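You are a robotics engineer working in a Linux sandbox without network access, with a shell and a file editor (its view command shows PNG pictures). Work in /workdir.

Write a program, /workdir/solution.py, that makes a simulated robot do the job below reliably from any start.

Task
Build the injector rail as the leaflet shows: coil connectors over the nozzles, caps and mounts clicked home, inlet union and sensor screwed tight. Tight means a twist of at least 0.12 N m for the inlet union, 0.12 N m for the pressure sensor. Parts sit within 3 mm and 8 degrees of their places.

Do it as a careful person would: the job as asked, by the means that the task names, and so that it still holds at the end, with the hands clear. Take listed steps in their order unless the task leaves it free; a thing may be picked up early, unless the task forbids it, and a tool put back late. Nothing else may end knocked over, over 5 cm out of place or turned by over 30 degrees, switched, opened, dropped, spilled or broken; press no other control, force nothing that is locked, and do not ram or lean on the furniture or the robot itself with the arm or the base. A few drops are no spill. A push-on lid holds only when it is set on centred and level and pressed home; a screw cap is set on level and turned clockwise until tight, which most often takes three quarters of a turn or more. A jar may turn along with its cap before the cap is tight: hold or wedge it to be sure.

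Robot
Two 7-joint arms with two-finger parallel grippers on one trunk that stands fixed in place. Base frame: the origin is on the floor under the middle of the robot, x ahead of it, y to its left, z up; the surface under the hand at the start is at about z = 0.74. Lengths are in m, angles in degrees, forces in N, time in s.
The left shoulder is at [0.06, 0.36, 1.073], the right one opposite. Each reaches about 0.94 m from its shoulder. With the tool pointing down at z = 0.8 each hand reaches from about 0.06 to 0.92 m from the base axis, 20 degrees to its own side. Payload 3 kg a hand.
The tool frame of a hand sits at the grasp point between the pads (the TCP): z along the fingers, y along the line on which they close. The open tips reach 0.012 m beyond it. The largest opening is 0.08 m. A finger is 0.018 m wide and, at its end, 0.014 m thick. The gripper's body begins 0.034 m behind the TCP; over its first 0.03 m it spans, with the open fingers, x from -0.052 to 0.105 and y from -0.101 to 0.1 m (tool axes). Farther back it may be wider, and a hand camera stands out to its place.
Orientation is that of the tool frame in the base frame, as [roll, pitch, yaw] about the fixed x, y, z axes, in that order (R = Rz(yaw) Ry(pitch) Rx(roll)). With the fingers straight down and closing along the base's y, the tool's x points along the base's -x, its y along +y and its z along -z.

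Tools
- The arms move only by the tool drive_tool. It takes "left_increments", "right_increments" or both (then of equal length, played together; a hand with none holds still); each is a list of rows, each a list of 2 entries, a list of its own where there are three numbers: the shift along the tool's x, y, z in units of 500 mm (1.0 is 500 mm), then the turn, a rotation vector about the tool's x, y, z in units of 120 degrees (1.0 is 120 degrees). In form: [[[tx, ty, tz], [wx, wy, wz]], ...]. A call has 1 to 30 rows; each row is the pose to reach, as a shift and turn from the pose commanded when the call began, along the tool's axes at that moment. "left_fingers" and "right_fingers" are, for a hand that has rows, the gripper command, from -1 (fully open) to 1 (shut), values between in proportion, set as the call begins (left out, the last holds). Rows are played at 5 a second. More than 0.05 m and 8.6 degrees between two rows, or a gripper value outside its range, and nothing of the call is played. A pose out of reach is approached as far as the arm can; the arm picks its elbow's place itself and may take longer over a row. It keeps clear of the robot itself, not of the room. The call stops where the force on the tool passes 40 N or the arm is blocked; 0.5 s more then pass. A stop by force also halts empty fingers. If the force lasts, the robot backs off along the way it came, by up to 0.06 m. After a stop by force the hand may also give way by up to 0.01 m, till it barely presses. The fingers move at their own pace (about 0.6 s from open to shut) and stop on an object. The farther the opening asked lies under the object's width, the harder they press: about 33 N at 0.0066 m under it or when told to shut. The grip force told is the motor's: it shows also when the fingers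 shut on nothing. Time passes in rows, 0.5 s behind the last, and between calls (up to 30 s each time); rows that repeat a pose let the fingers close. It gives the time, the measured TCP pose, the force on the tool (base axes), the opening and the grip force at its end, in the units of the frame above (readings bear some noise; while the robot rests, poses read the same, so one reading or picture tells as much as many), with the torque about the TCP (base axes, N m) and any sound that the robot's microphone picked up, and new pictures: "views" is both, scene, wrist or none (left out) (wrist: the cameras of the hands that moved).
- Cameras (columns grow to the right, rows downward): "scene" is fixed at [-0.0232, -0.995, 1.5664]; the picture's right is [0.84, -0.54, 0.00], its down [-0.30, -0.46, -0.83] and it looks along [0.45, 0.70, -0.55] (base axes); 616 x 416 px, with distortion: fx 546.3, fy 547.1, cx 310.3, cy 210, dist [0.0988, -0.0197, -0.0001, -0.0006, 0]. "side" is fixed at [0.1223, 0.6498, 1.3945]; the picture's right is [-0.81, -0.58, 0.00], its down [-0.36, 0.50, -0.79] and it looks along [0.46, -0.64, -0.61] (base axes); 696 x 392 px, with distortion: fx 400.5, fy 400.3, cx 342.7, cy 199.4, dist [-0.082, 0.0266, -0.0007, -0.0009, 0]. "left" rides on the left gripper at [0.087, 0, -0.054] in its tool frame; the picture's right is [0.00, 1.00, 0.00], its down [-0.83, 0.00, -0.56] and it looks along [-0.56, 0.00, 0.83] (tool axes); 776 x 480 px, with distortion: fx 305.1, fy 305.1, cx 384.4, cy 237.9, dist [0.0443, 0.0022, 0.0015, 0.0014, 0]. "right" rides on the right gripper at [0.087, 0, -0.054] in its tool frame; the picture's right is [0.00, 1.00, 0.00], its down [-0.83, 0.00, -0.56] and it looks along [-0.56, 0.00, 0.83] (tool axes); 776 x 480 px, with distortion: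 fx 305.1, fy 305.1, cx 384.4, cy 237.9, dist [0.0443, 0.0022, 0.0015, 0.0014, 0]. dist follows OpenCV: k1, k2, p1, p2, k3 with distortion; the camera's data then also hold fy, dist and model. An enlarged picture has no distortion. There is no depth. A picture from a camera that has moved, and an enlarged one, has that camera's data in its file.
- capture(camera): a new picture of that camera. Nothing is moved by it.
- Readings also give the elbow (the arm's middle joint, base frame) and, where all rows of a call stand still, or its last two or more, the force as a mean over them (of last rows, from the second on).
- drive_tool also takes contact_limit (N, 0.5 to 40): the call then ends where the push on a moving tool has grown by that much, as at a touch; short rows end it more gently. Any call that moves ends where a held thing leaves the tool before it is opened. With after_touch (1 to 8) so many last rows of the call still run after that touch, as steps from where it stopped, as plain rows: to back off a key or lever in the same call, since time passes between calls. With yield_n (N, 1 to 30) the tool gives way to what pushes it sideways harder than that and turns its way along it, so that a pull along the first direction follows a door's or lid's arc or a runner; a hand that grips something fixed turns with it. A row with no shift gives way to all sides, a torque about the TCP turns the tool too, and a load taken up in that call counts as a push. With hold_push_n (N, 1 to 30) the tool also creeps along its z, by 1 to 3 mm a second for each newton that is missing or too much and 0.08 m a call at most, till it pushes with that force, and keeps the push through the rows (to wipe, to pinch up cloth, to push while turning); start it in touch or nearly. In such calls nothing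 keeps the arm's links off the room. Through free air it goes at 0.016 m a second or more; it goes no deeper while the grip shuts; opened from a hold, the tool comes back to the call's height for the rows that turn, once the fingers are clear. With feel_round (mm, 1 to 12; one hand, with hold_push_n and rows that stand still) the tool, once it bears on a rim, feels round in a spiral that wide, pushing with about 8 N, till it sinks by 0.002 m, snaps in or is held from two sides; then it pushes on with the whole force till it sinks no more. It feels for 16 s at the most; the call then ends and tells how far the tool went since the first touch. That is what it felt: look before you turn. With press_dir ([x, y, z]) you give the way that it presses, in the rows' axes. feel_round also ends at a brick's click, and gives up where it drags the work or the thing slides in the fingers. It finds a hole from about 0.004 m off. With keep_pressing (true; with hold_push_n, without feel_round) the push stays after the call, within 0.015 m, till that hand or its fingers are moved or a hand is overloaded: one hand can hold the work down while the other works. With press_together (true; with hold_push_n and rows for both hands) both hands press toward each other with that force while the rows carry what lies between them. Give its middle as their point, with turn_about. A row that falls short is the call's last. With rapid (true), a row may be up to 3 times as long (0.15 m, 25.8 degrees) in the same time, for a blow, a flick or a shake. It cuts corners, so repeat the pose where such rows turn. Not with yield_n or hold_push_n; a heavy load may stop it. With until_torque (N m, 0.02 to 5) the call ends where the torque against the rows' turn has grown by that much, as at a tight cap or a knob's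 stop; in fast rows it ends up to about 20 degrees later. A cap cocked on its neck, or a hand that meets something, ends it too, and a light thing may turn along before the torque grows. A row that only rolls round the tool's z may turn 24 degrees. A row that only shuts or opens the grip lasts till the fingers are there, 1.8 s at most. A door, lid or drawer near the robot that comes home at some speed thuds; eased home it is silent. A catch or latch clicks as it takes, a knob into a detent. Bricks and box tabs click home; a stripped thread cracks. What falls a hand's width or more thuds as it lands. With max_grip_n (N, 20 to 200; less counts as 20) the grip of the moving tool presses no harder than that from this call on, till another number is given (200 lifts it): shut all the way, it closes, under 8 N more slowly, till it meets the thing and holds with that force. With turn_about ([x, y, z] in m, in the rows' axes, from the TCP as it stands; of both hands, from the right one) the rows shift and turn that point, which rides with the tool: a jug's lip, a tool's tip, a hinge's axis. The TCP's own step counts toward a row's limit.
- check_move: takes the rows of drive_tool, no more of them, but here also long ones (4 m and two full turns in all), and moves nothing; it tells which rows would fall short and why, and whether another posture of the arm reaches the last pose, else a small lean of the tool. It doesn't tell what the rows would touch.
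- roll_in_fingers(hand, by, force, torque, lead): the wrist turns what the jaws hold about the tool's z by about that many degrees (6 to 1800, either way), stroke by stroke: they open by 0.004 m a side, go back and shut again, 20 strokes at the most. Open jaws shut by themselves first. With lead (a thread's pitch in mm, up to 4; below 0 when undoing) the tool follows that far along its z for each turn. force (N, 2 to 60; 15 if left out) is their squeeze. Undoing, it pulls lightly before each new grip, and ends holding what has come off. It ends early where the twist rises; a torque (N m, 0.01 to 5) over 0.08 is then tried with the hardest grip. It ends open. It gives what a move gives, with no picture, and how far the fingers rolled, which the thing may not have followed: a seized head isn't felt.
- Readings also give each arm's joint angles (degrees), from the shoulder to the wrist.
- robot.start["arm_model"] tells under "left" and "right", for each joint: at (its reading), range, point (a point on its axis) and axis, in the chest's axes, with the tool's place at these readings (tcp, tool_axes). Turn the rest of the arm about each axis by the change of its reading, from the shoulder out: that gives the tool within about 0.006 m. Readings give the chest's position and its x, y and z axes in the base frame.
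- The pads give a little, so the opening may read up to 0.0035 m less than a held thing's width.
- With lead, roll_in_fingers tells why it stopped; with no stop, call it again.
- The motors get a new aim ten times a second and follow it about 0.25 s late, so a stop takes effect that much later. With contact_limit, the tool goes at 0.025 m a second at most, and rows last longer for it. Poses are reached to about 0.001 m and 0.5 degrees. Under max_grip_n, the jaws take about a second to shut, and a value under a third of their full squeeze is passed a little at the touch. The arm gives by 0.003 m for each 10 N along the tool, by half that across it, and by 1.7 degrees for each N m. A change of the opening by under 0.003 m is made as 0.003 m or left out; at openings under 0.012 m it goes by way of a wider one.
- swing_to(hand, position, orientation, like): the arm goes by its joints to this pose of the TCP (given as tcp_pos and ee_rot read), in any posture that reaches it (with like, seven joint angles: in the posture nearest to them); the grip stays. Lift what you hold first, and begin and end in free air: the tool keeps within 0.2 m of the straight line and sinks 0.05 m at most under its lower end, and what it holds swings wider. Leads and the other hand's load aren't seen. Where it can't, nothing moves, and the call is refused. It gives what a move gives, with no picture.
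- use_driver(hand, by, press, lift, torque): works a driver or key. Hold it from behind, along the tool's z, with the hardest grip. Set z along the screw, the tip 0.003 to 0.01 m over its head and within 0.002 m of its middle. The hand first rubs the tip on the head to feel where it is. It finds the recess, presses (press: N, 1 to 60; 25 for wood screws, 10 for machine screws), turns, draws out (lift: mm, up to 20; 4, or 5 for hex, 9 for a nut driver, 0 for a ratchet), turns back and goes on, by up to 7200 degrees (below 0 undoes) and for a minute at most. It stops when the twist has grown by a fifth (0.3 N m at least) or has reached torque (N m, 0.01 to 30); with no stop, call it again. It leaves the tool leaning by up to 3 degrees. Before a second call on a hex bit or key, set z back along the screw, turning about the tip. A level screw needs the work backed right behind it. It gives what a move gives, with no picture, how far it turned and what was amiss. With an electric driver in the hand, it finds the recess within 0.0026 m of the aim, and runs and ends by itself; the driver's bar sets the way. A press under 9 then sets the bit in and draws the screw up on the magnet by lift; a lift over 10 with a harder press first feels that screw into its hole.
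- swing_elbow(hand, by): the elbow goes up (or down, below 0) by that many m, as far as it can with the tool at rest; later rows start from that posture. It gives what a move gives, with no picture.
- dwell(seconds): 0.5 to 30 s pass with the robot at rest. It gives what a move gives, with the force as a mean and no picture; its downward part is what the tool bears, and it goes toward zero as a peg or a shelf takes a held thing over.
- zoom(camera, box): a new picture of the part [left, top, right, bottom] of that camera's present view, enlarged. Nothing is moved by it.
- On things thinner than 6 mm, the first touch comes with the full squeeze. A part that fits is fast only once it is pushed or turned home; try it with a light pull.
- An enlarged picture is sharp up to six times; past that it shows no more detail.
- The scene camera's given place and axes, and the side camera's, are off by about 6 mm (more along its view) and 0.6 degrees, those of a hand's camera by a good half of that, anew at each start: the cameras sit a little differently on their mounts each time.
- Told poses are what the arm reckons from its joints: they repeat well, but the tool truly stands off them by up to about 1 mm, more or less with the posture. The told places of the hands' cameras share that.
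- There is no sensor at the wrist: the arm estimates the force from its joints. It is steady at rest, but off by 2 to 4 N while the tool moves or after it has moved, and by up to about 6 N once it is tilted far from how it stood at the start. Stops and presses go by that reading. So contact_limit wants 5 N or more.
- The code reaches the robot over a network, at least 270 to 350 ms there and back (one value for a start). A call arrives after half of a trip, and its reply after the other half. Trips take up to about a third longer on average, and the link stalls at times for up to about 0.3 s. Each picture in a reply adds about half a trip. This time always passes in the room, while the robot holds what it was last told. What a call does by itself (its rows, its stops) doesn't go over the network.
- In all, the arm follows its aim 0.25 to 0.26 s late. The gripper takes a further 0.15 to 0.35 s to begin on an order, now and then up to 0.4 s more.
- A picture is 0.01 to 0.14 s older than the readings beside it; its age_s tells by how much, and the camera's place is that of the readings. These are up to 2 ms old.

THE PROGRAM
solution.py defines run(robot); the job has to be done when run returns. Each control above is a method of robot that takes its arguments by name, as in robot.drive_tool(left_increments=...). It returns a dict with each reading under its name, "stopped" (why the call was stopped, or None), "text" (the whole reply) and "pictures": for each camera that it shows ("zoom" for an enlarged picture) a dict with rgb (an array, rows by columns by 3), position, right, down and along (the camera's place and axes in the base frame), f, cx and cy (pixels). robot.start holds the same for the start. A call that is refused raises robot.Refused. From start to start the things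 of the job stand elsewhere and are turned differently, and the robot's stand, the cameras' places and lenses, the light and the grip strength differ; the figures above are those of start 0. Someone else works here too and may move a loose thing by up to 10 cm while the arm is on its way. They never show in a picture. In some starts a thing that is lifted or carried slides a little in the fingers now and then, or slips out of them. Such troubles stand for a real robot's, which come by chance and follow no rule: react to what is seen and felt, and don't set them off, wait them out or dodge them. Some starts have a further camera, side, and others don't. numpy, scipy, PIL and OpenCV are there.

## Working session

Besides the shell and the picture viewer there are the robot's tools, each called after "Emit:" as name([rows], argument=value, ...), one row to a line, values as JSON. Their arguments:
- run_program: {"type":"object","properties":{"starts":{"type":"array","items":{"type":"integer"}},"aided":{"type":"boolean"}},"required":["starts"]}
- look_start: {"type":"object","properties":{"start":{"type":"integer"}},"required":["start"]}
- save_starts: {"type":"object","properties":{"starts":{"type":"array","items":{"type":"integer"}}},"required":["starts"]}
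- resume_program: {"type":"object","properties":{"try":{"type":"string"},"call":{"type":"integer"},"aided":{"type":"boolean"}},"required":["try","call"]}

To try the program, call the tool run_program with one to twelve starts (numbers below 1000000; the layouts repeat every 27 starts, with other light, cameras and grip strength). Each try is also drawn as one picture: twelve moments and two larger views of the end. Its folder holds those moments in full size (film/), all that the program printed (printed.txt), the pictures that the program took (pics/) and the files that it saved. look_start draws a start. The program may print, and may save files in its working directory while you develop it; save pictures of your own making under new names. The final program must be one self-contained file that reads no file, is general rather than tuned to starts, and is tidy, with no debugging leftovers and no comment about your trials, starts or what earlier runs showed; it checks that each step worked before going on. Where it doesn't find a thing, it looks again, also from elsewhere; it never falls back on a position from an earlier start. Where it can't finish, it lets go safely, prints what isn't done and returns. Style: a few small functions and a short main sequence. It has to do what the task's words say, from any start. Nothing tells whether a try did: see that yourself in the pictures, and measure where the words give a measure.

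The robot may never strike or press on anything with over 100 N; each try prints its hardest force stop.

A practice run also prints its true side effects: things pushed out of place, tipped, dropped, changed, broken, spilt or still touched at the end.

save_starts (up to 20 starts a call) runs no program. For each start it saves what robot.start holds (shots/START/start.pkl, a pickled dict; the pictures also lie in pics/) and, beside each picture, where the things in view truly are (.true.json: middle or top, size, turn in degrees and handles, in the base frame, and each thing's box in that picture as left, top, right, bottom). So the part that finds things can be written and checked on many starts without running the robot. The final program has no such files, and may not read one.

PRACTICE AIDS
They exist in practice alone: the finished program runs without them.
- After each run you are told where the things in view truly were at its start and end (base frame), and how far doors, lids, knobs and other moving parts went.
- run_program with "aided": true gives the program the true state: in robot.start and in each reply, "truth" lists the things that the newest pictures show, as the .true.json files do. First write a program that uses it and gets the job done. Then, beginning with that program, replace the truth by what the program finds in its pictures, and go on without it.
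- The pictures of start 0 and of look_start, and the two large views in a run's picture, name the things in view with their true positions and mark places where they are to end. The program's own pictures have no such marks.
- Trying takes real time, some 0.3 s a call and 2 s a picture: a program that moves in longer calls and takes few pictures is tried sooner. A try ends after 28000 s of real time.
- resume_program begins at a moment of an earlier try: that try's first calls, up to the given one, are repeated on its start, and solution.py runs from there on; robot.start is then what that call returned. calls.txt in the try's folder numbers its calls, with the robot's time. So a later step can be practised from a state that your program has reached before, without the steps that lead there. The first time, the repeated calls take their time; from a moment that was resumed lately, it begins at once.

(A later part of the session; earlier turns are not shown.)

```bash
cd /workdir/dev; cat src/d_arm.py src/e_bench.py
```

```text
# ---------------------------------------------------------------- the arms

TIP = 12.4              # the fingertips beyond the grasp point
CRUISE = TABLE + 135    # the grasp point's height on the way, above all parts
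TIGHT = 0.3             # N m; the job asks for 0.12, and the reading is rough
SURE = 3                # how many signs it takes to call a part tight


def down(point, yaw=0, pitch=0):
    """A tool pose with the fingers down. Pitch swings them away from the camera's side."""
    return pose(point, yaw * Z) @ pose(turn=(180 - pitch) * Y)


def raised(tool, height=CRUISE):
    return moved(tool, max(0, height - tool[2, 3]) * Z)


def upright(tool):
    return down(place(tool), bearing(axis(tool, 1)) - 90)


def hand_boxes(opening):
    """The hand in the tool frame as boxes (x, y and z range): fingers, body, camera, wrist."""
    fingers = [((-wide, wide), sorted(side * (opening / 2 + np.array(thick))), long)
               for side in (-1, 1) for wide, thick, long in
               ((9, (0, 15), (-6, TIP)), (10, (0, 20), (-14, -6)), (10.5, (4, 26), (-34, -14)))]
    return np.array(fingers + [((-21, 21), (-102, 102), (-108, -33)), ((-52, 0), (-16, 16), (-85, -45)),
                               ((70, 112), (-25, 25), (-85, -48)), ((0, 80), (-10, 10), (-125, -70)),
                               ((-30, 30), (-90, 90), (-158, -103)), ((-45, 45), (-35, 35), (-200, -100))])


@cache
def hand_corners(opening):
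    return np.vstack([box(*ranges) for ranges in hand_boxes(opening)])


@cache
def finger_shape(opening):
    return Shape(*[("black", box(*ranges)) for ranges in hand_boxes(opening)[:7]], step=20)


class Chain:
    """An arm's joints."""

    def __init__(self, model, chest, side):
        self.side, self.rest, self.axes = side, np.array(model["at"]), unit(np.array(model["axis"]))
        self.points = 1000 * (np.array(model["point"]) + chest)
        self.tool = pose(1000 * (np.array(model["tcp"]) + chest), rotvec(np.array(model["tool_axes"]).T))
        self.low, self.high = (np.array(model["range"]) + (8, -8)).T
        self.low[2:4], self.high[2:4] = (-40, 42), (40, 171)    # elbow up, and never quite straight

    def frames(self, joints):
        """The tool's pose, and a point on each joint and its axis."""
        motion, points, axes = np.eye(4), [], []
        for point, way, turn in zip(self.points, self.axes, joints - self.rest):
            points.append(apply(motion, point))
            axes.append(motion[:3, :3] @ way)
            motion = motion @ pose(point, way * turn) @ pose(-point)
        return motion @ self.tool, np.array(points), np.array(axes)

    def stance(self, tool):
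        """Roughly how the arm stands for a tool pose: its heading, stretch and last joint."""
        reach = apply(tool, -207 * Z) - self.points[0]
        stretch = norm(reach - 88 * unit(reach - axis(tool) * (reach @ axis(tool))))
        roll = self.side * (bearing(axis(tool, 1)) - 90 - bearing(reach))
        return bearing(reach), stretch, wrap(roll + 45) - 45

    def strain(self, tool):
        """How awkward a tool pose is."""
        heading, stretch, roll = self.stance(tool)
        return (((stretch - 480) / 180) ** 4 + ((roll + 45) / 130) ** 4 + (heading / 45) ** 4
                + angle(axis(tool), -Z) / 15)

    def solve(self, tool):
        """Joint angles for a tool pose, or None."""
        heading, stretch, roll = self.stance(tool)
        joints = np.array([-self.side * heading, 15, 0, 120, 0, 45, roll])
        for _ in range(25 if stretch < 725 else 0):
            joints = joints.clip(self.low, self.high)
            now, points, axes = self.frames(joints)
            error = np.append(np.degrees(place(tool) - place(now)) / 300, rotvec(tool @ inv(now)))
            if norm(error) < 0.1:
                return joints
            effect = np.hstack([np.cross(axes, place(now) - points) / 300, axes]).T
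            ease = np.where((self.low < joints) & (joints < self.high), (1, 1, 0.2, 1, 1, 1, 1), 0.005)
            step = ease * (effect.T @ np.linalg.solve(effect * ease @ effect.T + 1e-4 * np.eye(6), error))
            joints = joints + step * min(1, 25 / abs(step).max())
        return None

    def balls(self, joints):
        """Centres and radii of balls that cover the elbow, the wrist and the hand's corners."""
        tool, points, axes = self.frames(joints)
        centres = np.vstack([points[3], points[5], points[5] + 75 * axes[5],
                             apply(tool, [-130 * Z, -230 * Z, *hand_corners(50)])])
        return centres, np.pad([110, 65, 55, 50, 65], (0, len(centres) - 5))


class Arm:
    """One arm with its hand and camera. What it holds is kept in the tool frame."""

    def __init__(self, robot, name, side):
        self.robot, self.name, self.side = robot, name, side
        self.chain = Chain(robot.start["arm_model"][name], robot.start["chest position"], side)
        self.park = down((380, 350 * side, TABLE + 290))
        self.other, self.held, self.clicked, self.gains = None, None, False, 1
        self.failed = []    # poses above the places where something went wrong
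        self.read(robot.start)
        self.lens = lens = robot.start["pictures"][name]
        axes = np.column_stack([lens["right"], lens["down"], lens["along"]])
        self.mount = inv(self.tool) @ pose(1000 * np.array(lens["position"]), rotvec(axes))

    def read(self, reply):
        turn = Rotation.from_euler("xyz", reply[f"{self.name}_ee_rot"], degrees=True)
        self.tool = pose(1000 * np.array(reply[f"{self.name}_tcp_pos"]), turn.as_rotvec(degrees=True))
        self.joints = np.array(reply[f"{self.name}_joint angles"])
        self.opening = 1000 * reply[f"{self.name}_opening"]

    @property
    def load(self):
        """The held part where it is in the room."""
        return Thing(self.held.kind, self.tool @ self.held.at)

    @property
    def parked(self):
        return norm(place(self.tool) - place(self.park)) < 10

    def call(self, control, **arguments):
        """Works a control of the robot and tells why it stopped, if it did."""
        try:
            reply = getattr(self.robot, control)(**arguments)
        except self.robot.Refused as refusal:
            raise Refusal(f"{control} was refused: {refusal}") from refusal
        self.read(reply)
        self.other.read(reply)
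        self.clicked |= bool(re.search("heard.*(snap|click)", reply["text"]))
        for arm in self, self.other:
            if arm.held and arm.opening < 3:
                name, arm.held = arm.held.kind.name, None
                raise Setback(f"the {name} slipped out of the {arm.name} hand")
        return reply["stopped"]

    def drive(self, goal, step=30, pace=8, settle=2, opening=None, **options):
        """Moves the tool in a straight line; each row shifts it by step and turns it by pace at most."""
        change = inv(self.tool) @ goal
        shift, turn = place(change), rotvec(change)
        count = int(min(max(norm(shift) / step, norm(turn) / pace) + 1, 30 - settle))
        shares = np.minimum(np.arange(1, count + settle + 1) / count, 1)
        options[f"{self.name}_increments"] = [[list(k * shift / 500), list(k * turn / 120)] for k in shares]
        if opening is not None:
            options[f"{self.name}_fingers"] = float(np.clip(1 - opening / 40, -1, 1))
        return self.call("drive_tool", **options)

    def reach(self, goal, **options):
        """Drives to a pose that has to be reached."""
        stopped = self.drive(goal, **options)
        if norm(place(goal) - place(self.tool)) > 2.5:
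            raise Setback(f"the {self.name} hand fell short: {stopped or 'out of reach'}")

    def feel_round(self):
        """Presses lightly down and feels for the way in."""
        self.drive(self.tool, hold_push_n=9, press_dir=list(-self.tool[2, :3]), feel_round=4)

    def press(self, home):
        """Presses slowly and firmly down onto a pose. Tells whether the full force was reached there."""
        return bool(self.drive(moved(home, -15 * Z), step=1, contact_limit=29)) and near(self.tool, home, 3)

    def run_down(self):
        """Spins a part nearly down its three turns of thread; at their end the rail would turn along."""
        self.call("roll_in_fingers", hand=self.name, by=990, lead=1.5, torque=0.08)
        self.drive(self.tool @ pose(turn=-120 * Z), pace=15)    # away from the end of the wrist's range

    def twist(self):
        """Turns a part slowly while pressing it down, so that the rail stays put. Counts the signs that it is tight.

        The twist reading is rough, so a stroke that stalls at once is one sign. A hexagon that prises the
        fingers apart leaves no doubt.
        """
        before, width = self.tool, self.opening
        self.drive(self.tool, settle=4, hold_push_n=16)
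        stopped = self.drive(self.tool @ pose(turn=15 * Z), pace=1, settle=1, hold_push_n=16, until_torque=TIGHT)
        if not stopped:
            self.drive(self.tool, settle=4, hold_push_n=5)    # or the hand would dive as it opens
        if self.opening > width + 0.75:
            return SURE
        return int("torque" in (stopped or "") and near(self.tool, before, 10, 3.5))

    def swing(self, goal, joints):
        turn = Rotation.from_matrix(goal[:3, :3]).as_euler("xyz", degrees=True)
        stopped = self.call("swing_to", hand=self.name, position=list(place(goal) / 1000),
                            orientation=list(turn), like=list(joints))
        if stopped:
            raise Setback(f"the {self.name} arm was stopped: {stopped}")

    def grip(self, opening):
        if opening:
            self.held = None
        self.drive(self.tool, settle=1, opening=opening)

    def zoom(self, frame):
        picture = self.robot.zoom(camera=self.name, box=[round(edge) for edge in frame])["pictures"]["zoom"]
        return View(balanced(picture["rgb"], self.gains), picture["f"], (picture["cx"], picture["cy"]),
                    self.tool @ self.mount)

    def look(self, point=None, radius=0):
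        """The camera's whole view, or the part of it round a point, enlarged."""
        half = centre = whole = np.array(self.lens["rgb"].shape[1::-1]) / 2
        if radius:
            *across, depth = apply(inv(self.tool @ self.mount), point)
            ray = np.array(across) / max(depth, 30)
            pixel = self.lens["f"] * ray * (1 + self.lens.get("dist", [0])[0] * ray @ ray)
            half = whole * np.clip(radius * self.lens["f"] / max(depth, 30) / whole[1], 1 / 6, 1)
            centre = np.clip(pixel + (self.lens["cx"], self.lens["cy"]), half, 2 * whole - half)
        view = self.zoom([*(centre - half), *(centre + half)])
        view.screens = [(finger_shape(round(self.opening + 2)), self.tool)]
        return view

    def calibrate(self):
        """Learns the camera's colour cast from the table and its true place from the open fingers."""
        self.gains = white_balance(self.look().rgb[200:, 100:-100])
        views = [self.zoom(frame) for frame in ([20, 310, 295, 480], [474, 310, 749, 480])]
        score, fingers = Fingers().find([view.seen_from(self.tool) for view in views])
        if score > 0.5:
            self.mount = inv(fingers) @ self.mount
        return score > 0.5

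    def sight_held(self):
        """How the held part seems to sit between the fingers."""
        view = self.look(self.load.middle, self.held.kind.shape.radius + 10)
        return fit_held(view.seen_from(self.tool), self.held)[1]


# ---------------------------------------------------------------- what is where

class Table:
    """A map of the table top: where it ends, and where tall things stand along its far side."""

    CELL = 2
    xs, ys = np.arange(150, 1000, CELL), np.arange(-800, 900, CELL)
    grid = np.dstack([*np.meshgrid(xs, ys, indexing="ij"), np.full((len(xs), len(ys)), TABLE)])

    def __init__(self):
        self.votes = np.zeros(self.grid.shape[:2])
        self.near, self.right, self.left = 330, -480, 480
        self.far = np.full(len(self.ys), 700)

    def flatten(self, view, image):
        """A picture's values laid onto the map."""
        pixels = np.float32(view.project(self.grid))
        return cv2.remap(np.float32(image), pixels[..., 0], pixels[..., 1], cv2.INTER_LINEAR)

    def learn(self, view, things):
        """Adds a view to the map. Where known things lie, there is table too."""
        smooth = view.tensor[..., 0] + view.tensor[..., 2] < 150
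        votes = np.where((view.colours["wood"] > 0.5) & smooth, 1, -1) * view.clear()
        self.votes += self.flatten(view, votes) * unit(view.eye - self.grid)[..., 2] ** 6
        covered = np.zeros(self.votes.shape, np.uint8)
        for thing in things:
            cells = ((thing.cloud - self.grid[0, 0]) / self.CELL)[:, 1::-1].astype(np.int32)
            cv2.fillConvexPoly(covered, cv2.convexHull(cells), 1)
        other = (self.votes <= 0) & ~ndimage.maximum_filter(covered > 0, 25)
        beside = self.ys[other[(350 < self.xs) & (self.xs < 750)].mean(0) > 0.85]
        self.right = beside[beside < -380].max(initial=self.ys[0])
        self.left = beside[beside > 480].min(initial=self.ys[-1])
        before = self.xs[other[:, abs(self.ys) < 400].mean(1) > 0.85]
        self.near = before[before < 330].max(initial=self.xs[0])
        tall = ndimage.grey_opening(other, (5, 50)) & (self.xs > 700)[:, None]
        tall[-1] = True
        self.far = ndimage.grey_opening(self.xs[tall.argmax(0)], 50)

    def room(self, points):
        """How far points are from a wall that may rise beside the table, or from the leaning stands."""
        x, y, z = np.moveaxis(points, -1, 0)
        far = np.interp(y.clip(self.right + 30, self.left - 30), self.ys, self.far)
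        lean = np.interp(z - TABLE, (0, 60, 150, 220, 280, 400), (10, 25, 25, 10, 10, 130))
        return np.minimum.reduce([y - min(self.right, -480) + 10, self.left + 10 - y, far + lean - x])

    def holds(self, points, margin):
        x, y, _ = np.moveaxis(points, -1, 0)
        return np.minimum.reduce([self.room(points) - 10, x - self.near, y - self.right]) > margin


class Bench:
    """The arms and all that is known of the table."""

    def __init__(self, robot):
        self.arms = left, right = Arm(robot, "left", 1), Arm(robot, "right", -1)
        left.other, right.other = right, left
        self.errand = left, left.park    # which arm was last sent where
        self.table = Table()
        self.loose = []
        self.seats = [Seat(kind, spot) for kind in LEAFLET for spot in kind.spots]

    def all(self, kind):
        return [thing for thing in self.loose if thing.kind is kind]

    @property
    def rail(self):
        if not self.all(RAIL):
            raise Setback("the rail is not where it was")
        return self.all(RAIL)[0]

    def seated(self, seat):
        return Thing(seat.kind, self.rail.at @ pose((*seat.spot, seat.kind.home)))

    def things(self, but=None):
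        fitted = [self.seated(seat) for seat in self.seats
                  if seat.filled and seat is not but and self.all(RAIL)]
        return [thing for thing in self.loose if thing is not but] + fitted

    def missing(self):
        """The sorts of thing of which not all are accounted for."""
        known = [thing.kind for thing in self.loose + [arm.held for arm in self.arms if arm.held]
                 + [seat for seat in self.seats if seat.filled]]
        return [kind for kind in (RAIL, *LEAFLET) if known.count(kind) < max(len(kind.spots), 1)]

    def cloud(self, point, but=None):
        """Points on all things near a point."""
        points = np.vstack([np.zeros((0, 3))] + [thing.cloud for thing in self.things(but)])
        return points[norm((points - point)[:, :2], axis=1) < 170]

    def look(self, arm, point=None, radius=0, but=None):
        """A view that knows which things may hide others in it."""
        view = arm.look(point, radius)
        held = [arm.load] if arm.held else []
        view.screens += [(thing.kind.shape, thing.at) for thing in self.things(but) + held
                         if view.shows(thing.cloud[::20]).any()]
        return view


def peaks(image, least, spacing):
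    """The places of a map's highest values. The caller may blank more of it meanwhile."""
    while image.max() > least:
        point = Table.grid[np.unravel_index(image.argmax(), image.shape)]
        image[norm(Table.grid - point, axis=2) < spacing] = 0
        yield point


def standing_out(view, thing):
    """The share of bare table round a thing; off the table, how well its foot shows. -1 if it is hidden."""
    shape = thing.kind.shape
    if view.shows(thing.cloud).mean() < 0.65:
        return -1
    if thing.level > TABLE:
        return colour_match(view, shape, thing.at, only=shape.colours[0])
    distance = cv2.distanceTransform(1 - view.silhouette(shape, thing.at), cv2.DIST_L2, 3)
    return max(0.3, view.bare[abs(distance / view.scale(thing.middle) - 3) < 2].mean())


def right_way_up(view, cap):
    """A standing cap's pose. Upside down, it shows a dark hollow inside a lighter rim."""
    columns, rows = view.project(cap.middle + lathe((8, 9.3), (8, 6.5))).astype(int).clip(0, view.size - 1).T
    rim, inside = tints(view.rgb[rows, columns])[:, 2].reshape(2, -1)
    return pose(cap.middle, 180 * X * (np.median(rim - inside) > 0.3)) @ pose(-CAP.shape.middle)


def identify(view, point, kinds=LEAFLET, reach=20, level=TABLE):
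    """The part that a view shows near a point, or None."""
    offsets = view.project(point) - np.moveaxis(np.indices(view.size), 0, -1)
    near = norm(offsets, axis=2).T < reach * view.scale(point)
    best, found = 0, None
    for kind in kinds:
        if kind.colour and view.colours[kind.colour][near].sum() < 40 * view.scale(point) ** 2:
            continue
        for rest in kind.rests:
            slack = (2, 2, 0.8, 4, 4, 6) if kind.sides and 0 < rest[0] < 180 else (2, 2, 0.7, 0.4, 0.4, 6)
            score, at = fit(view, kind.shape, resting(kind, rest, point, level), reach, slack)
            thing = Thing(kind, at, score, level)
            thing.score += 0.3 * standing_out(view, thing) + 0.02 * (rest == kind.rests[0])
            if thing.score > max(best, 0.68 if kind.colour or level > TABLE else 0.78):
                best, found = thing.score, thing
    if found and found.kind is CAP and not found.lies:
        found.at = right_way_up(view, found)
    return found


def presence(view, rail, seated):
    """How much better a view shows a part in its seat than the edges of the rail that it would hide."""
    shape, at = seated.kind.shape, seated.at
    _, offsets, strengths, _ = edge_peaks(view, RAIL.shape, rail.at, 1.5)
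    met = (strengths * (abs(offsets) < 0.45)).max(1, initial=0)
    hidden = shape.hides(apply(inv(at), view.outline(RAIL.shape, rail.at)[0]), apply(inv(at), view.eye), 0.6)
    view.screens.append((RAIL.shape, rail.at))
    score = max(polish(view, shape, at @ pose(turn=turn * Z), (0.2, 0.2, 0.3, 0.1, 0.1, 4))[0]
                for turn in range(0, 360 // (seated.kind.sides or 360), 15))
    return score - met[hidden].sum() / max(hidden.sum(), 1)


def find_large(bench, arm, view):
    """Looks for the rail and the plate, as far as their places are not known."""
    for kind, least in (PLATE, 0.64), (RAIL, 0.52):
        if bench.all(kind):
            continue
        wood, clear = view.colours["wood"], view.clear()
        filled = ndimage.uniform_filter(bench.table.flatten(view, (1 - wood) * clear), 35)
        bare = ndimage.uniform_filter(bench.table.flatten(view, wood * clear), 130)
        fits = [fit(view, kind.shape, resting(kind, (0, 0), point), 70, FLAT)
                for point in itertools.islice(peaks((filled > 0.8) * (filled + bare), 1.2, 70), 6)]
        score, at = max(fits, key=first, default=(0, None))
        if score > least and standing_out(view, Thing(kind, at)) > 0.4:
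            bench.loose.append(Thing(kind, at))
            view.screens += [(thing.kind.shape, thing.at) for thing in bench.things()
                             if norm(thing.middle - place(at)) < 120]


def forget_moved(bench, view):
    """Forgets things where the view shows bare table."""
    for thing in list(bench.loose):
        points = apply(thing.at, thing.kind.shape.face(apply(inv(thing.at), view.eye), 300)[0])
        seen = view.shows(points + 3 * unit(view.eye - points))
        if seen.mean() > 0.5 and norm(thing.middle - view.eye) < 420:
            columns, rows = view.project(points[seen]).astype(int).T
            if view.colours["wood"][rows, columns].mean() > (0.6 if thing.kind.spots else 0.2):
                bench.loose.remove(thing)
                view.screens = [screen for screen in view.screens if screen[1] is not thing.at]


def find_parts(bench, arm, view):
    """Takes a closer look at whatever lies on the table unexplained."""
    table = bench.table
    steep = unit(view.eye - table.grid)[..., 2] > 0.6
    odd = ndimage.gaussian_filter(table.flatten(view, view.odd()) * steep * table.holds(table.grid, 6), 2)
    for spot in itertools.islice(peaks(odd, 0.4, 20), 25):
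        point = view.onto(view.project(spot), (TABLE + 12) * Z)
        found = identify(bench.look(arm, point, 45), point)
        if found:
            rivals = [thing for thing in bench.loose if thing.kind.spots and norm(thing.middle - found.middle) < 14]
            bench.loose = [thing for thing in bench.loose if thing not in rivals]
            bench.loose.append(max([found, *rivals], key=lambda thing: thing.score))
            covered = table.flatten(view, view.silhouette(found.kind.shape, found.at))
            odd[ndimage.maximum_filter(covered, 9) > 0] = 0


def scan(bench, arm, mapping=False):
    """Brings all that this arm's camera shows up to date."""
    view = bench.look(arm)
    forget_moved(bench, view)
    find_large(bench, arm, view)
    if mapping:
        bench.table.learn(view, bench.all(RAIL) + bench.all(PLATE))
    find_parts(bench, arm, view)
```

```bash
cd /workdir/dev; cat src/f_plan.py
```

```text
# ---------------------------------------------------------------- planning

SPARE = 10              # how much wider than a part the fingers open
PITCHES = (0, 12, -12, 25, -25, -45)


def gap(points, tool, opening):
    """The least distance from the hand to any of the points."""
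    local = apply(inv(tool), points)
    local, boxes = local[local[:, 2] < TIP + 15, None], hand_boxes(opening)
    return norm(local - local.clip(boxes[..., 0], boxes[..., 1]), axis=2).min(initial=15)


def leeway(bench, arm, joints):
    """How far an arm in this posture is from the wall and the stands, and how high above the table."""
    centres, radii = arm.chain.balls(joints)
    return (bench.table.room(centres) - radii).min(), (centres[:, 2] - radii).min() - TABLE


def can_take(bench, arm, tool):
    """Whether an arm can safely have its tool in this pose while the other one is parked."""
    apart = norm((place(tool) - place(arm.other.park))[:2]) > 260
    joints = arm.chain.solve(tool) if apart else None
    return joints is not None and np.greater(leeway(bench, arm, joints), (0, 0.8)).all()


def ranked(bench, arm, tools, but=None):
    """Of (tool pose, opening) pairs, those that an arm can come down to, with their costs; easiest first."""
    rated = []
    for tool, opening in tools:
        failures = [near(raised(tool), goal, 8, 10) for goal in arm.failed if near(raised(tool), goal, 15)]
        if arm.chain.stance(tool)[1] < 725 and sum(failures) < 2:
            room = min(gap(bench.cloud(place(tool), but), tool, opening),
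                       bench.table.room(apply(tool, hand_corners(round(opening)))).min())
            if room > 1.5:
                cost = arm.chain.strain(tool) + 15 / room + norm(rotvec(inv(arm.tool) @ tool)) / 300
                rated.append((cost + len(failures) + sum(failures), tool, opening))
    for cost, tool, opening in sorted(rated, key=first):
        if can_take(bench, arm, tool) and can_take(bench, arm, raised(tool)):
            yield cost, tool, opening


def routes(bench, arm, goal):
    """Ways by which an arm can swing to a goal above all parts, as lists of (tool pose, joint angles)."""
    hub = np.array([480, 200 * arm.side, TABLE + 260])
    for detour in (None, upright, lambda end: raised(end, CRUISE + 60), lambda end: moved(end, (-80, 0, 30)),
                   lambda end: moved(end, hub - place(end)), lambda end: moved(upright(end), hub - place(end)),
                   lambda end: down(hub)):
        stops = [detour(arm.tool), detour(goal), goal] if detour else [goal]
        postures = [arm.chain.solve(tool) for tool in stops]
        if all(joints is not None for joints in postures):
            way = [leeway(bench, arm, joints)
                   for leg in itertools.pairwise([arm.joints, *postures]) for joints in np.linspace(*leg, 16)]
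            if (way > np.min([way[0], way[-1], (10, 115)], axis=0) - (5, 15)).all():
                yield list(zip(stops, postures))


def span(thing, tool=np.eye(4)):
    """From where to where a thing reaches along the line on which the fingers close."""
    x, y, z = apply(inv(tool), thing.cloud).T
    y = y[(abs(x) < 9) & (abs(z) < TIP)]
    return (y.min(), y.max()) if len(y) else (0, 0)


def grasp(thing, point, yaw, pitch):
    """A tool pose that has a thing midway between the fingers, and the opening to come with."""
    tool = down(point, yaw, pitch)
    tips = apply(tool, hand_corners(0)[:8])[:, 2].min()
    tool = moved(tool, max(0, thing.cloud[:, 2].min() + 2 - tips, thing.level + 1.7 - tips) * Z)
    ends = span(thing, tool)
    return tool @ pose(np.mean(ends) * Y), np.ptp(ends) + SPARE


def grasps(thing, skews=(0,)):
    """All ways to take a part: from above if it stands, by its flanks or its ends if it lies."""
    kind = thing.kind
    if thing.lies:
        along, across = axis(thing.at), np.cross(axis(thing.at), Z)
        holds = [(thing.middle + shift * way, bearing(way) + turn)
                 for way in (along, across) for turn in (0, 180) for shift in (0, -6.5, 6.5)]
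    else:
        point = thing.middle + (kind.top - kind.shape.length / 2) * Z
        holds = [(point, bearing(axis(thing.at, 0)) + turn) for turn in range(0, 360, 90 if kind is COIL else 15)]
    return [grasp(thing, point, yaw + skew, pitch) for pitch in PITCHES for skew in skews for point, yaw in holds]


def as_held(thing, tool):
    """A thing in the tool frame, once the closing fingers have squared and centred it."""
    skew = (bearing(axis(tool, 1)) - bearing(axis(thing.at, 2 * thing.lies)) + 45) % 90 - 45
    on_table = thing.middle[2] < TABLE + 30 and (thing.lies or thing.kind is COIL)
    held = Thing(thing.kind, inv(moved(tool, turn=-skew * on_table * Z)) @ thing.at)
    return Thing(held.kind, pose(-np.mean(span(held)) * Y) @ held.at)


def seat_pose(bench, arm, seat, held):
    """(cost, tool pose, opening) for putting a part that is held like this into its seat, or None."""
    seated, opening = bench.seated(seat), np.ptp(span(held)) + SPARE
    cramped = seat.kind.joint == "screw" and bench.table.room(seated.middle + 60 * Z) < 122
    if cramped or angle(axis(held.at), -Z) > 32:
        return None
    tools = [seated.at @ pose(seat.kind.drop * Z, turn * Z) @ inv(held.at)
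             for turn in range(0, 360, 360 if seat.kind is COIL else 15)]
    if seat.kind.joint == "screw":    # the wrist needs room for half a turn
        tools = [tool for tool in tools if abs(arm.chain.stance(tool @ pose(turn=90 * Z))[2] + 45) < 25]
    return next(ranked(bench, arm, [(tool, opening) for tool in tools], but=seat), None)


def from_above(kind, yaw=0):
    """A part in the tool frame, held by its top."""
    return Thing(kind, inv(down(kind.shape.middle * Y + kind.top * Z, yaw)))


def seat_visits(bench, seat):
    """(cost, arm, tool pose, opening) for the ways in which a hand can come straight down to a seat."""
    for arm in bench.arms:
        for yaw in (0, 180) if seat.kind is COIL else (0,):
            if planned := seat_pose(bench, arm, seat, from_above(seat.kind, yaw)):
                yield planned[0], arm, *planned[1:]


def direct_picks(bench, thing, seat):
    """(cost, arm, tool pose, opening) of picks from which a part can go on to its seat."""
    kind = thing.kind
    for arm in bench.arms:
        if thing.tilt < 30:
            for cost, tool, opening in ranked(bench, arm, grasps(thing), but=thing):
                if onward := seat_pose(bench, arm, seat, as_held(thing, tool)):
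                    yield cost + onward[0], arm, tool, opening
                    break
        elif thing.lies and kind.flank:
            by_foot = grasp(thing, apply(thing.at, kind.flank * Z), bearing(axis(thing.at)), 0)
            for cost, tool, opening in ranked(bench, arm, [by_foot], but=thing):
                if onward := seat_pose(bench, arm.other, seat, from_above(kind)):
                    yield cost + onward[0], arm, tool, opening


def best_lean(held):
    """(cost, pitch) at which to set a held part down: upright if it will stay so, else on its side."""
    steady = 3 if held.kind.flank else 25
    tilts = {pitch: angle(axis(down(0 * Z, 0, pitch) @ held.at), Z) for pitch in range(-46, 27)}
    return min(((tilt if tilt < steady else 60 + abs(tilt - 90)) / 5 + abs(pitch) / 50, pitch)
               for pitch, tilt in tilts.items())


def aside_picks(bench, thing, skews=(0,)):
    """(cost, arm, tool pose, opening) of picks from which a part can be set down elsewhere."""
    for arm in bench.arms:
        for cost, tool, opening in ranked(bench, arm, grasps(thing, skews), but=thing):
            yield cost + best_lean(as_held(thing, tool))[0], arm, tool, opening


def best_pick(things, picks):
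    """The easiest pick of any of the things as (thing, arm, tool pose, opening), or None."""
    options = [(cost - 0.7 * (not arm.parked), thing, arm, *rest)
               for thing in things for cost, arm, *rest in picks(thing)]
    return min(options, key=first)[1:] if options else None


def any_pick(bench, parts):
    """A pick to lay one of the parts out better, else to clear away what is beside them."""
    beside = [thing for thing in bench.loose
              if thing.kind.spots and any(norm(thing.middle - part.middle) < 70 for part in parts)]
    pick = (best_pick(parts, lambda thing: aside_picks(bench, thing))
            or best_pick(parts, lambda thing: aside_picks(bench, thing, skews=(-28, -14, 14, 28)))
            or best_pick(beside, lambda thing: aside_picks(bench, thing)))
    if not pick:
        raise Setback("the next part cannot be picked up")
    return pick


def next_pick(bench, seat):
    parts = bench.all(seat.kind)
    return best_pick(parts, lambda thing: direct_picks(bench, thing, seat)) or any_pick(bench, parts)


def free_spots(bench, keep_off=()):
    """Bare places within reach of both arms; roomy and central ones first."""
    spots = box(range(390, 700, 20), range(-240, 241, 20), [TABLE])
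    points = np.vstack([thing.cloud[::5] for thing in (*bench.things(), *keep_off)] + [0 * Z])
    room = norm((spots[:, None] - points)[..., :2], axis=2).min(1)
    order = np.argsort(norm(spots - (480, 0, TABLE), axis=1) - 3 * np.minimum(room, 80))
    return spots[order][(bench.table.holds(spots, 60) & (room > 35))[order]]


def rest_poses(bench, arm, keep_off=()):
    """Tool poses at which an arm can set down what it holds."""
    pitch = best_lean(arm.held)[1]
    opening = np.ptp(span(arm.held)) + SPARE
    lowest = apply(down(0 * Z, 0, pitch), np.vstack([arm.held.cloud, hand_corners(0) + 1.5 * Z]))[:, 2].min()
    for spot in free_spots(bench, keep_off)[:40:2]:
        tools = [(down(spot - lowest * Z, yaw, pitch), opening) for yaw in range(0, 360, 45)]
        for _, tool, _ in ranked(bench, arm, tools):
            yield tool


def workable(bench, at):
    """Whether the seats that are left could all be reached if the rail stood like that."""
    planned = copy(bench)
    planned.loose = [Thing(RAIL, at)]
    for index, seat in enumerate(bench.seats):
        planned.seats = [Seat(earlier.kind, earlier.spot, filled=True) for earlier in bench.seats[:index]]
        if not seat.checked and not any(seat_visits(planned, seat)):
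            return False
    return True


def swept(rail, goal):
    return [Thing(RAIL, moved(rail.at, share * (place(goal) - place(rail.at)), share * rotvec(goal @ inv(rail.at))))
            for share in np.linspace(0.25, 1, 4)]


def in_the_way(bench, goal):
    """The things that the rail would meet on its way to a pose."""
    points = np.vstack([rail.cloud[::3] for rail in swept(bench.rail, goal)])
    return [thing for thing in bench.loose if thing is not bench.rail
            and norm((points[:, None] - thing.cloud[::5])[..., :2], axis=2).min() < 9]


def rail_holds(bench):
    """(cost, arm, tool pose, opening) for taking the rail by its block or by an end; easiest first."""
    rail = bench.rail
    tools = [grasp(rail, apply(rail.at, (x, -11.5, z)), bearing(axis(rail.at, 0)) + turn, pitch)
             for x, z in ((0, 32), (-34, 32), (34, 32), (-96, 19), (96, 19))
             for turn in (0, 180) for pitch in PITCHES]
    return sorted(((cost, arm, *hold) for arm in bench.arms for cost, *hold in ranked(bench, arm, tools)), key=first)


def rail_slide(bench):
    """The least move of the rail that brings all seats well within reach, as (goal, arm, tool pose, opening).

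    None if there is no need for one, or no way.
    """
    rail = bench.rail
    if workable(bench, moved(rail.at, 10 * X)) or not (holds := rail_holds(bench)):
        return None
    moves = box((0, -15, -30, -45, -70, -100, 40), (0, -20, 20, -60, 60), (0, -12, 12, -25, 25))
    for x, y, turn in sorted(moves, key=norm)[1:]:
        goal = moved(rail.at, (x, y, 0), turn * Z)
        if workable(bench, moved(goal, 15 * X)) and all(thing.kind.spots for thing in in_the_way(bench, goal)):
            for _, arm, tool, opening in holds:
                if can_take(bench, arm, goal @ inv(rail.at) @ tool):
                    return goal, arm, tool, opening
    return None
```

```bash
cd /workdir/dev; cat src/g_steps.py
```

```text
# ---------------------------------------------------------------- moving about

def rise(arm, height=CRUISE):
    """Goes straight up. After a press, part of the first stroke only takes the push off."""
    for _ in range(3):
        if arm.tool[2, 3] > height - 5:
            return
        arm.drive(raised(arm.tool, height), step=20, settle=1)
    raise Setback(f"the {arm.name} hand cannot rise")


def lower(arm, goal, **options):
    """Lowers the tool, slowly over the last stretch. Tells why it stopped, if it did."""
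    return (arm.drive(moved(goal, 12 * Z), step=5, settle=0, contact_limit=8, **options)
            or arm.drive(goal, step=2, settle=1, contact_limit=8))


def travel(bench, arm, goal):
    for height in CRUISE, CRUISE + 50:
        rise(arm, height)
        if near(arm.tool, goal, 6, 6):
            return
        for route in routes(bench, arm, goal):
            with suppress(Refusal):
                for tool, joints in route:
                    if not near(arm.tool, tool, 6, 6):
                        arm.swing(tool, joints)
                return
    raise Setback(f"the {arm.name} arm has no safe way to go")


def go_over(bench, arm, tool):
    """Parks the other arm and brings this one above a tool pose."""
    bench.errand = arm, raised(tool)
    travel(bench, arm.other, arm.other.park)
    travel(bench, arm, raised(tool))


def calibrate(bench, arm):
    for x in (400, 440, 480):
        go_over(bench, arm, down((x, 250 * arm.side, TABLE + 160), 0, -30))
        if arm.calibrate():
            return


def scan_from(bench, x, y, yaw=0, mapping=False):
    """Scans the table from above a place, if an arm can safely get there."""
    y = np.clip(y, bench.table.right + 130, bench.table.left - 130)
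    arm, tool = bench.arms[int(y < 0)], down((x, y, TABLE + 230), yaw)
    if can_take(bench, arm, tool):
        with suppress(Setback):
            go_over(bench, arm, tool)
            scan(bench, arm, mapping)


def survey(bench):
    for arm in bench.arms:
        calibrate(bench, arm)
        for x, y in (420, 90), (640, 90), (640, 320), (420, 320), (420, 550), (640, 550):
            if bench.table.holds(np.array([x, (y - 80) * arm.side, TABLE]), 0):
                scan_from(bench, x, y * arm.side, mapping=True)


def search_ledges(bench, kind):
    """Looks for a lost part on top of the rail and the plate, and notes the best match."""
    def views(point):
        tools = [(raised(down(point, yaw, -20)), 40) for yaw in range(0, 360, 45)]
        return [(cost, arm, tool) for arm in bench.arms for cost, tool, _ in ranked(bench, arm, tools)]

    finds = []
    for point in [apply(thing.at, ledge) for thing in bench.loose for ledge in thing.kind.ledges]:
        if visit := best_pick([point], views):
            _, arm, tool = visit
            go_over(bench, arm, tool)
            finds.append(identify(bench.look(arm, point, 50), point, [kind], level=point[2]))
    bench.loose += sorted(filter(None, finds), key=lambda thing: thing.score)[-1:]


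def look_round(bench, kind):
    """Looks from where the hand is, then from all sides. Tells whether the rail and all such parts are found."""
    def found():
        return not {RAIL, kind} & set(bench.missing())

    arm = min(bench.arms, key=lambda arm: (arm.parked, not arm.held))
    point = place(arm.tool)
    go_over(bench, arm, arm.tool)
    scan(bench, arm)
    sights = box((420, 570, 720), np.arange(bench.table.right + 150, bench.table.left, 190), [TABLE])
    for yaw, sight in itertools.product((0, 90, -90), sorted(sights, key=lambda sight: norm(sight - point))):
        if not found():
            scan_from(bench, *sight[:2], yaw)
    if kind in bench.missing():
        search_ledges(bench, kind)
    return found()


# ---------------------------------------------------------------- handling parts

def close_on(arm, thing):
    """Shuts the fingers on a thing and checks by their opening that they have it."""
    held = as_held(thing, arm.tool)
    widths = np.ptp(span(held)), np.ptp(span(thing, arm.tool))
    arm.grip(0)
    if not max(min(widths) - 6, 3) < arm.opening < max(widths) + 3:
        arm.grip(max(widths) + SPARE)
        raise Setback(f"the {arm.name} hand did not get hold of the {thing.kind.name}")
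    arm.held = held


def take(arm, thing, tool, opening):
    if lower(arm, tool, opening=opening):
        raise Setback(f"the {arm.name} hand met something beside the {thing.kind.name}")
    close_on(arm, thing)


def let_go(arm):
    if arm.held:
        arm.grip(np.ptp(span(arm.held)) + SPARE)
    rise(arm)


def pick(bench, thing, arm, tool, opening):
    """Picks a part up, unless a last look shows that it lies otherwise than planned for."""
    go_over(bench, arm, tool)
    if arm.opening < opening - 3:
        arm.grip(opening)    # or the fingers might hide it
    found = identify(bench.look(arm, thing.middle, 45, but=thing), thing.middle, [thing.kind], level=thing.level)
    if not found:
        bench.loose.remove(thing)
        raise Setback(f"the {thing.kind.name} is not where it was")
    shift, turn = found.middle - thing.middle, rotvec(found.at @ inv(thing.at))[2]
    changed = norm(shift) > 5 or abs(turn) > 10 or angle(axis(found.at), axis(thing.at)) > 15
    thing.at = found.at
    if not changed:
        take(arm, thing, moved(tool, shift * (1, 1, 0), turn * Z), opening)
        bench.loose.remove(thing)
        rise(arm)


def bare_place(bench, arm, suits=None, keep_off=()):
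    """A tool pose at which to set the held part down, if possible such that it suits what comes next."""
    tools = rest_poses(bench, arm, keep_off)
    tools = list(itertools.islice(tools, 40 if suits else 1))
    if not tools:
        raise Setback(f"there is no room for the {arm.held.kind.name}")
    return next((tool for tool in tools if suits and suits(Thing(arm.held.kind, tool @ arm.held.at))), tools[0])


def check_grip(bench, arm):
    """Tells whether the held part sits as before. If not, it is taken over bare table to be measured."""
    at = arm.sight_held()
    steady = arm.held.distance(at) < 2.5
    if not steady:
        go_over(bench, arm, bare_place(bench, arm))
        at = arm.sight_held()
    arm.held.at = at
    return steady


def set_down(bench, arm, **wishes):
    tool = bare_place(bench, arm, **wishes)
    go_over(bench, arm, tool)
    lower(arm, moved(tool, -1 * Z))
    bench.loose.append(arm.load)
    let_go(arm)


def taking_height(held):
    """How far up a part held across the other hand has to grip to clear the holding fingers."""
    return max(held.kind.top, apply(inv(held.at), box((-9, 9), [0], (-6, TIP)))[:, 2].max() + TIP + 0.6)


def can_hand_over(bench, giver, seat):
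    held = giver.held
    return (held.kind.flank and angle(axis(held.at), -X) < 25 and taking_height(held) < held.kind.top + 4.5
            and seat_pose(bench, giver.other, seat, from_above(held.kind)))


def hand_over(bench, giver, seat):
    """Passes a part held across by its foot to the other hand, which takes it by its top."""
    def taking(part):
        return down(apply(part.at, taking_height(giver.held) * Z), bearing(-axis(part.at)), part.tilt)

    taker, kind = giver.other, seat.kind
    point = max(box((420, 480, 540, 600), [0], [CRUISE + 25]),
                key=lambda point: min(norm((bench.rail.cloud - point)[:, :2], axis=1).min(), 80))
    meeting = down(point, -90 * giver.side, 45)
    go_over(bench, giver, meeting)
    check_grip(bench, giver)
    if not can_hand_over(bench, giver, seat):
        return
    go_over(bench, giver, meeting)
    part = giver.load
    travel(bench, taker, taking(part) @ pose(-90 * Z))
    try:
        taker.reach(taking(part) @ pose(-28 * Z), step=20, opening=36)
        view = taker.look(part.middle, 32)
        view.screens.append((finger_shape(round(giver.opening)), giver.tool))
        score, part.at = fit(view, kind.shape, [part.at], 6, (2, 2, 2, 1, 1, 1), unit(part.middle - view.eye))
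        if score < 0.42 or taker.drive(taking(part), step=4, settle=1, contact_limit=6):
            raise Setback(f"the {kind.name} could not be taken over")
        close_on(taker, part)
    finally:
        empty = giver if taker.held else taker
        empty.grip(36)
        empty.drive(empty.tool @ pose(-60 * Z), step=20, settle=0)


def sight_rail(bench, arm, point, radius):
    """Measures the rail anew, round a point on it."""
    rail = bench.rail
    view = bench.look(arm, apply(rail.at, point), radius, but=rail)
    guesses = [pose(place(rail.at) * (1, 1, 0) + TABLE * Z, (bearing(axis(rail.at, 0)) + turn) * Z)
               for turn in (0, -3, 3, -6, 6)]
    score, rail.at = fit(view, RAIL.shape, guesses, 45 if radius > 70 else 12, FLAT)
    if score < 0.48:
        bench.loose.remove(rail)
    if not near(bench.rail.at, guesses[0], 15):
        raise Setback("the rail has moved")


def draw_rail_near(bench, goal, arm, tool, opening):
    """Takes the next step to bring all seats within reach: clears the rail's way, or slides it."""
    rail = bench.rail
    if blocking := in_the_way(bench, goal):
        thing, arm, tool, opening = any_pick(bench, blocking)
        pick(bench, thing, arm, tool, opening)
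        if arm.held:
            set_down(bench, arm, keep_off=swept(rail, goal))
        return
    hold = inv(rail.at) @ tool
    go_over(bench, arm, tool)
    sight_rail(bench, arm, place(hold), 110)
    take(arm, rail, rail.at @ hold, opening)
    try:
        arm.drive(goal @ hold, step=3, contact_limit=20)
        rail.at = arm.tool @ inv(hold)
    finally:
        let_go(arm)
    sight_rail(bench, arm, place(hold), 110)


# ---------------------------------------------------------------- fitting parts

def aim(bench, arm, seat, height):
    """The tool pose that has the held part in line with its seat, its foot at that height."""
    heading = 0 if seat.kind is COIL else bearing(axis(inv(bench.rail.at) @ arm.load.at, 0))
    return bench.rail.at @ pose((*seat.spot, height), heading * Z) @ inv(arm.held.at)


def foot_height(bench, arm):
    return place(inv(bench.rail.at) @ arm.load.at)[2]


def go_over_seat(bench, arm, seat):
    if not (planned := seat_pose(bench, arm, seat, arm.held)):
        raise Setback(f"the {seat.kind.name} cannot be put in as it is held")
    go_over(bench, arm, planned[1])


def come_to_seat(bench, arm, seat):
    go_over_seat(bench, arm, seat)
    sight_rail(bench, arm, seat.mouth, 110)
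    go_over_seat(bench, arm, seat)
    arm.reach(aim(bench, arm, seat, seat.kind.mouth + 11), step=5, contact_limit=8)


def line_up(bench, arm, seat):
    """Brings the held part just above its seat, measuring the grip and the rail on the way."""
    come_to_seat(bench, arm, seat)
    if not check_grip(bench, arm):
        come_to_seat(bench, arm, seat)
    sight_rail(bench, arm, seat.mouth, 60)
    arm.reach(aim(bench, arm, seat, seat.kind.mouth + 8))


def slide_in(bench, arm, seat):
    """Lowers the held part into its seat, feeling for the way in if it lands on the rim."""
    kind, threaded = seat.kind, seat.kind.joint == "screw"
    depth = kind.home + kind.drop - 2
    arm.drive(aim(bench, arm, seat, depth), step=2, contact_limit=8)
    if foot_height(bench, arm) > kind.mouth - (1.5 if threaded else 3):
        arm.feel_round()
        height = foot_height(bench, arm)
        if height > kind.mouth + (1.5 if threaded else -2):    # a thread catches at once
            raise Setback(f"the {kind.name} did not go into its seat")
        if kind.joint == "loose" and height > depth + 3:
            arm.drive(moved(arm.tool, (depth - height) * Z), step=2, contact_limit=8)


def tighten(bench, arm, seat):
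    """Turns a part on by its broad body, gripping afresh for each stroke."""
    seated = bench.seated(seat)
    across = min((seated.at @ down(23 * Z, yaw) for yaw in (0, 180)), key=arm.chain.strain)
    start, turn = across @ pose(turn=-40 * Z), 0    # farther back, a finger would meet the next tube
    go_over(bench, arm, start)
    for _ in range(16):
        take(arm, seated, start @ pose(turn=turn % 60 * Z), 36)
        try:
            seat.signs += arm.twist()
            turn = rotvec(inv(start) @ arm.tool)[2]
        finally:
            arm.grip(36)
        if seat.signs >= SURE:
            seat.fastened = True
            break
    rise(arm)


def press_top(arm, seat, tool):
    """Presses a part home with the tip of a finger. The tool pose is one that would hold it."""
    home = moved(tool, (seat.kind.shape.length - seat.kind.top + TIP) * Z) @ pose(5 * Y)
    arm.clicked = False
    arm.drive(moved(home, 5 * Z), step=5, opening=0, contact_limit=8)
    return arm.press(home) or arm.clicked


def fasten(bench, arm, seat):
    """Clicks home or spins down the part that the hand holds in its seat, and lets go of it."""
    try:
        if seat.kind.joint == "click":
            arm.press(moved(arm.tool, (seat.kind.home - foot_height(bench, arm)) * Z))
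            seat.fastened = arm.clicked
        elif seat.kind.joint == "screw" and norm(arm.held.middle[:2]) < 1.8 and angle(axis(arm.held.at), -Z) < 5:
            seat.spun = True
            arm.run_down()
    finally:
        let_go(arm)


def insert(bench, arm, seat):
    go_over_seat(bench, arm, seat)
    check_grip(bench, arm)
    try:
        line_up(bench, arm, seat)
        arm.clicked, seat.spun, seat.signs = False, False, 0
        slide_in(bench, arm, seat)
        fasten(bench, arm, seat)
    finally:
        seat.filled = not arm.held


def inspect(bench, seat):
    """Looks whether a part sits in its seat as it should, and takes hold of it again if it is not fast."""
    kind = seat.kind
    if not (visit := best_pick([seat], lambda seat: seat_visits(bench, seat))):
        raise Setback(f"the seat of the {kind.name} is out of reach")
    _, arm, tool, opening = visit
    hold = inv(bench.rail.at) @ tool
    go_over(bench, arm, tool)
    sight_rail(bench, arm, seat.mouth, 80)
    seated = bench.seated(seat)
    view = bench.look(arm, apply(bench.rail.at, seat.mouth), 80, but=seat)
    view.screens = [screen for screen in view.screens if screen[0] is not RAIL.shape]
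    seat.filled = presence(view, bench.rail, seated) > 0.08 or seat.fastened
    if not seat.filled:
        raise Setback(f"the {kind.name} is not in its seat")
    if kind is COIL:
        guesses = [seated.at @ pose(turn=turn * Z) for turn in range(0, 360, 10)]
        at = fit(view, kind.shape, guesses, 1, (0.3, 0.3, 1, 0.5, 0.5, 6))[1]
        if not near(at, seated.at, 3, 5):
            seat.filled = False
            bench.loose.append(Thing(kind, at, level=at[2, 3]))
            raise Setback("the coil sits askew")
    seat.checked = seat.fastened or kind.joint == "loose"
    if kind.joint == "click" and not seat.fastened:
        seat.fastened = press_top(arm, seat, bench.rail.at @ hold)
    elif kind.joint == "screw" and not seat.spun:
        take(arm, seated, bench.rail.at @ hold, opening)
        fasten(bench, arm, seat)
    elif kind.joint == "screw" and not seat.fastened:
        tighten(bench, arm, seat)


def advance(bench, seat):
    """Takes the next step toward a finished seat."""
    arm = next((arm for arm in bench.arms if arm.held), None)
    if arm and (seat.filled or arm.held.kind is not seat.kind):
        set_down(bench, arm)
    elif arm and seat_pose(bench, arm, seat, arm.held):
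        insert(bench, arm, seat)
    elif arm and can_hand_over(bench, arm, seat):
        hand_over(bench, arm, seat)
    elif arm:
        set_down(bench, arm, suits=lambda thing: any(direct_picks(bench, thing, seat)))
    elif slide := rail_slide(bench):
        draw_rail_near(bench, *slide)
    elif seat.filled:
        inspect(bench, seat)
    else:
        pick(bench, *next_pick(bench, seat))


def complete(bench, seat):
    """Works on a seat until it is checked; after a setback, looks round and goes on from what is seen."""
    upset, setbacks = seat.kind in bench.missing(), 0
    for _ in range(40):
        try:
            if upset and not look_round(bench, seat.kind):
                break
            advance(bench, seat)
            upset = False
        except Setback as setback:
            print(f"Setback: {setback}.")
            arm, goal = bench.errand
            arm.failed.append(goal)
            upset, setbacks = True, setbacks + 1
        if seat.checked or setbacks > 10:
            break
    for arm in bench.arms:
        arm.failed.clear()
    if not seat.checked:
        raise Setback(f"the {seat.kind.name} could not be fitted")


def stand_clear(bench):
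    for arm in bench.arms:
        with suppress(Setback):
            if arm.held:
                set_down(bench, arm)
        with suppress(Setback):
            go_over(bench, arm, arm.park)


def run(robot):
    bench = Bench(robot)
    try:
        survey(bench)
        for seat in bench.seats:
            complete(bench, seat)
        print("The rail is built.")
    except Setback as setback:
        print(f"Stopped: {setback}. Not done:", ", ".join(seat.kind.name for seat in bench.seats if not seat.checked))
    stand_clear(bench)
```

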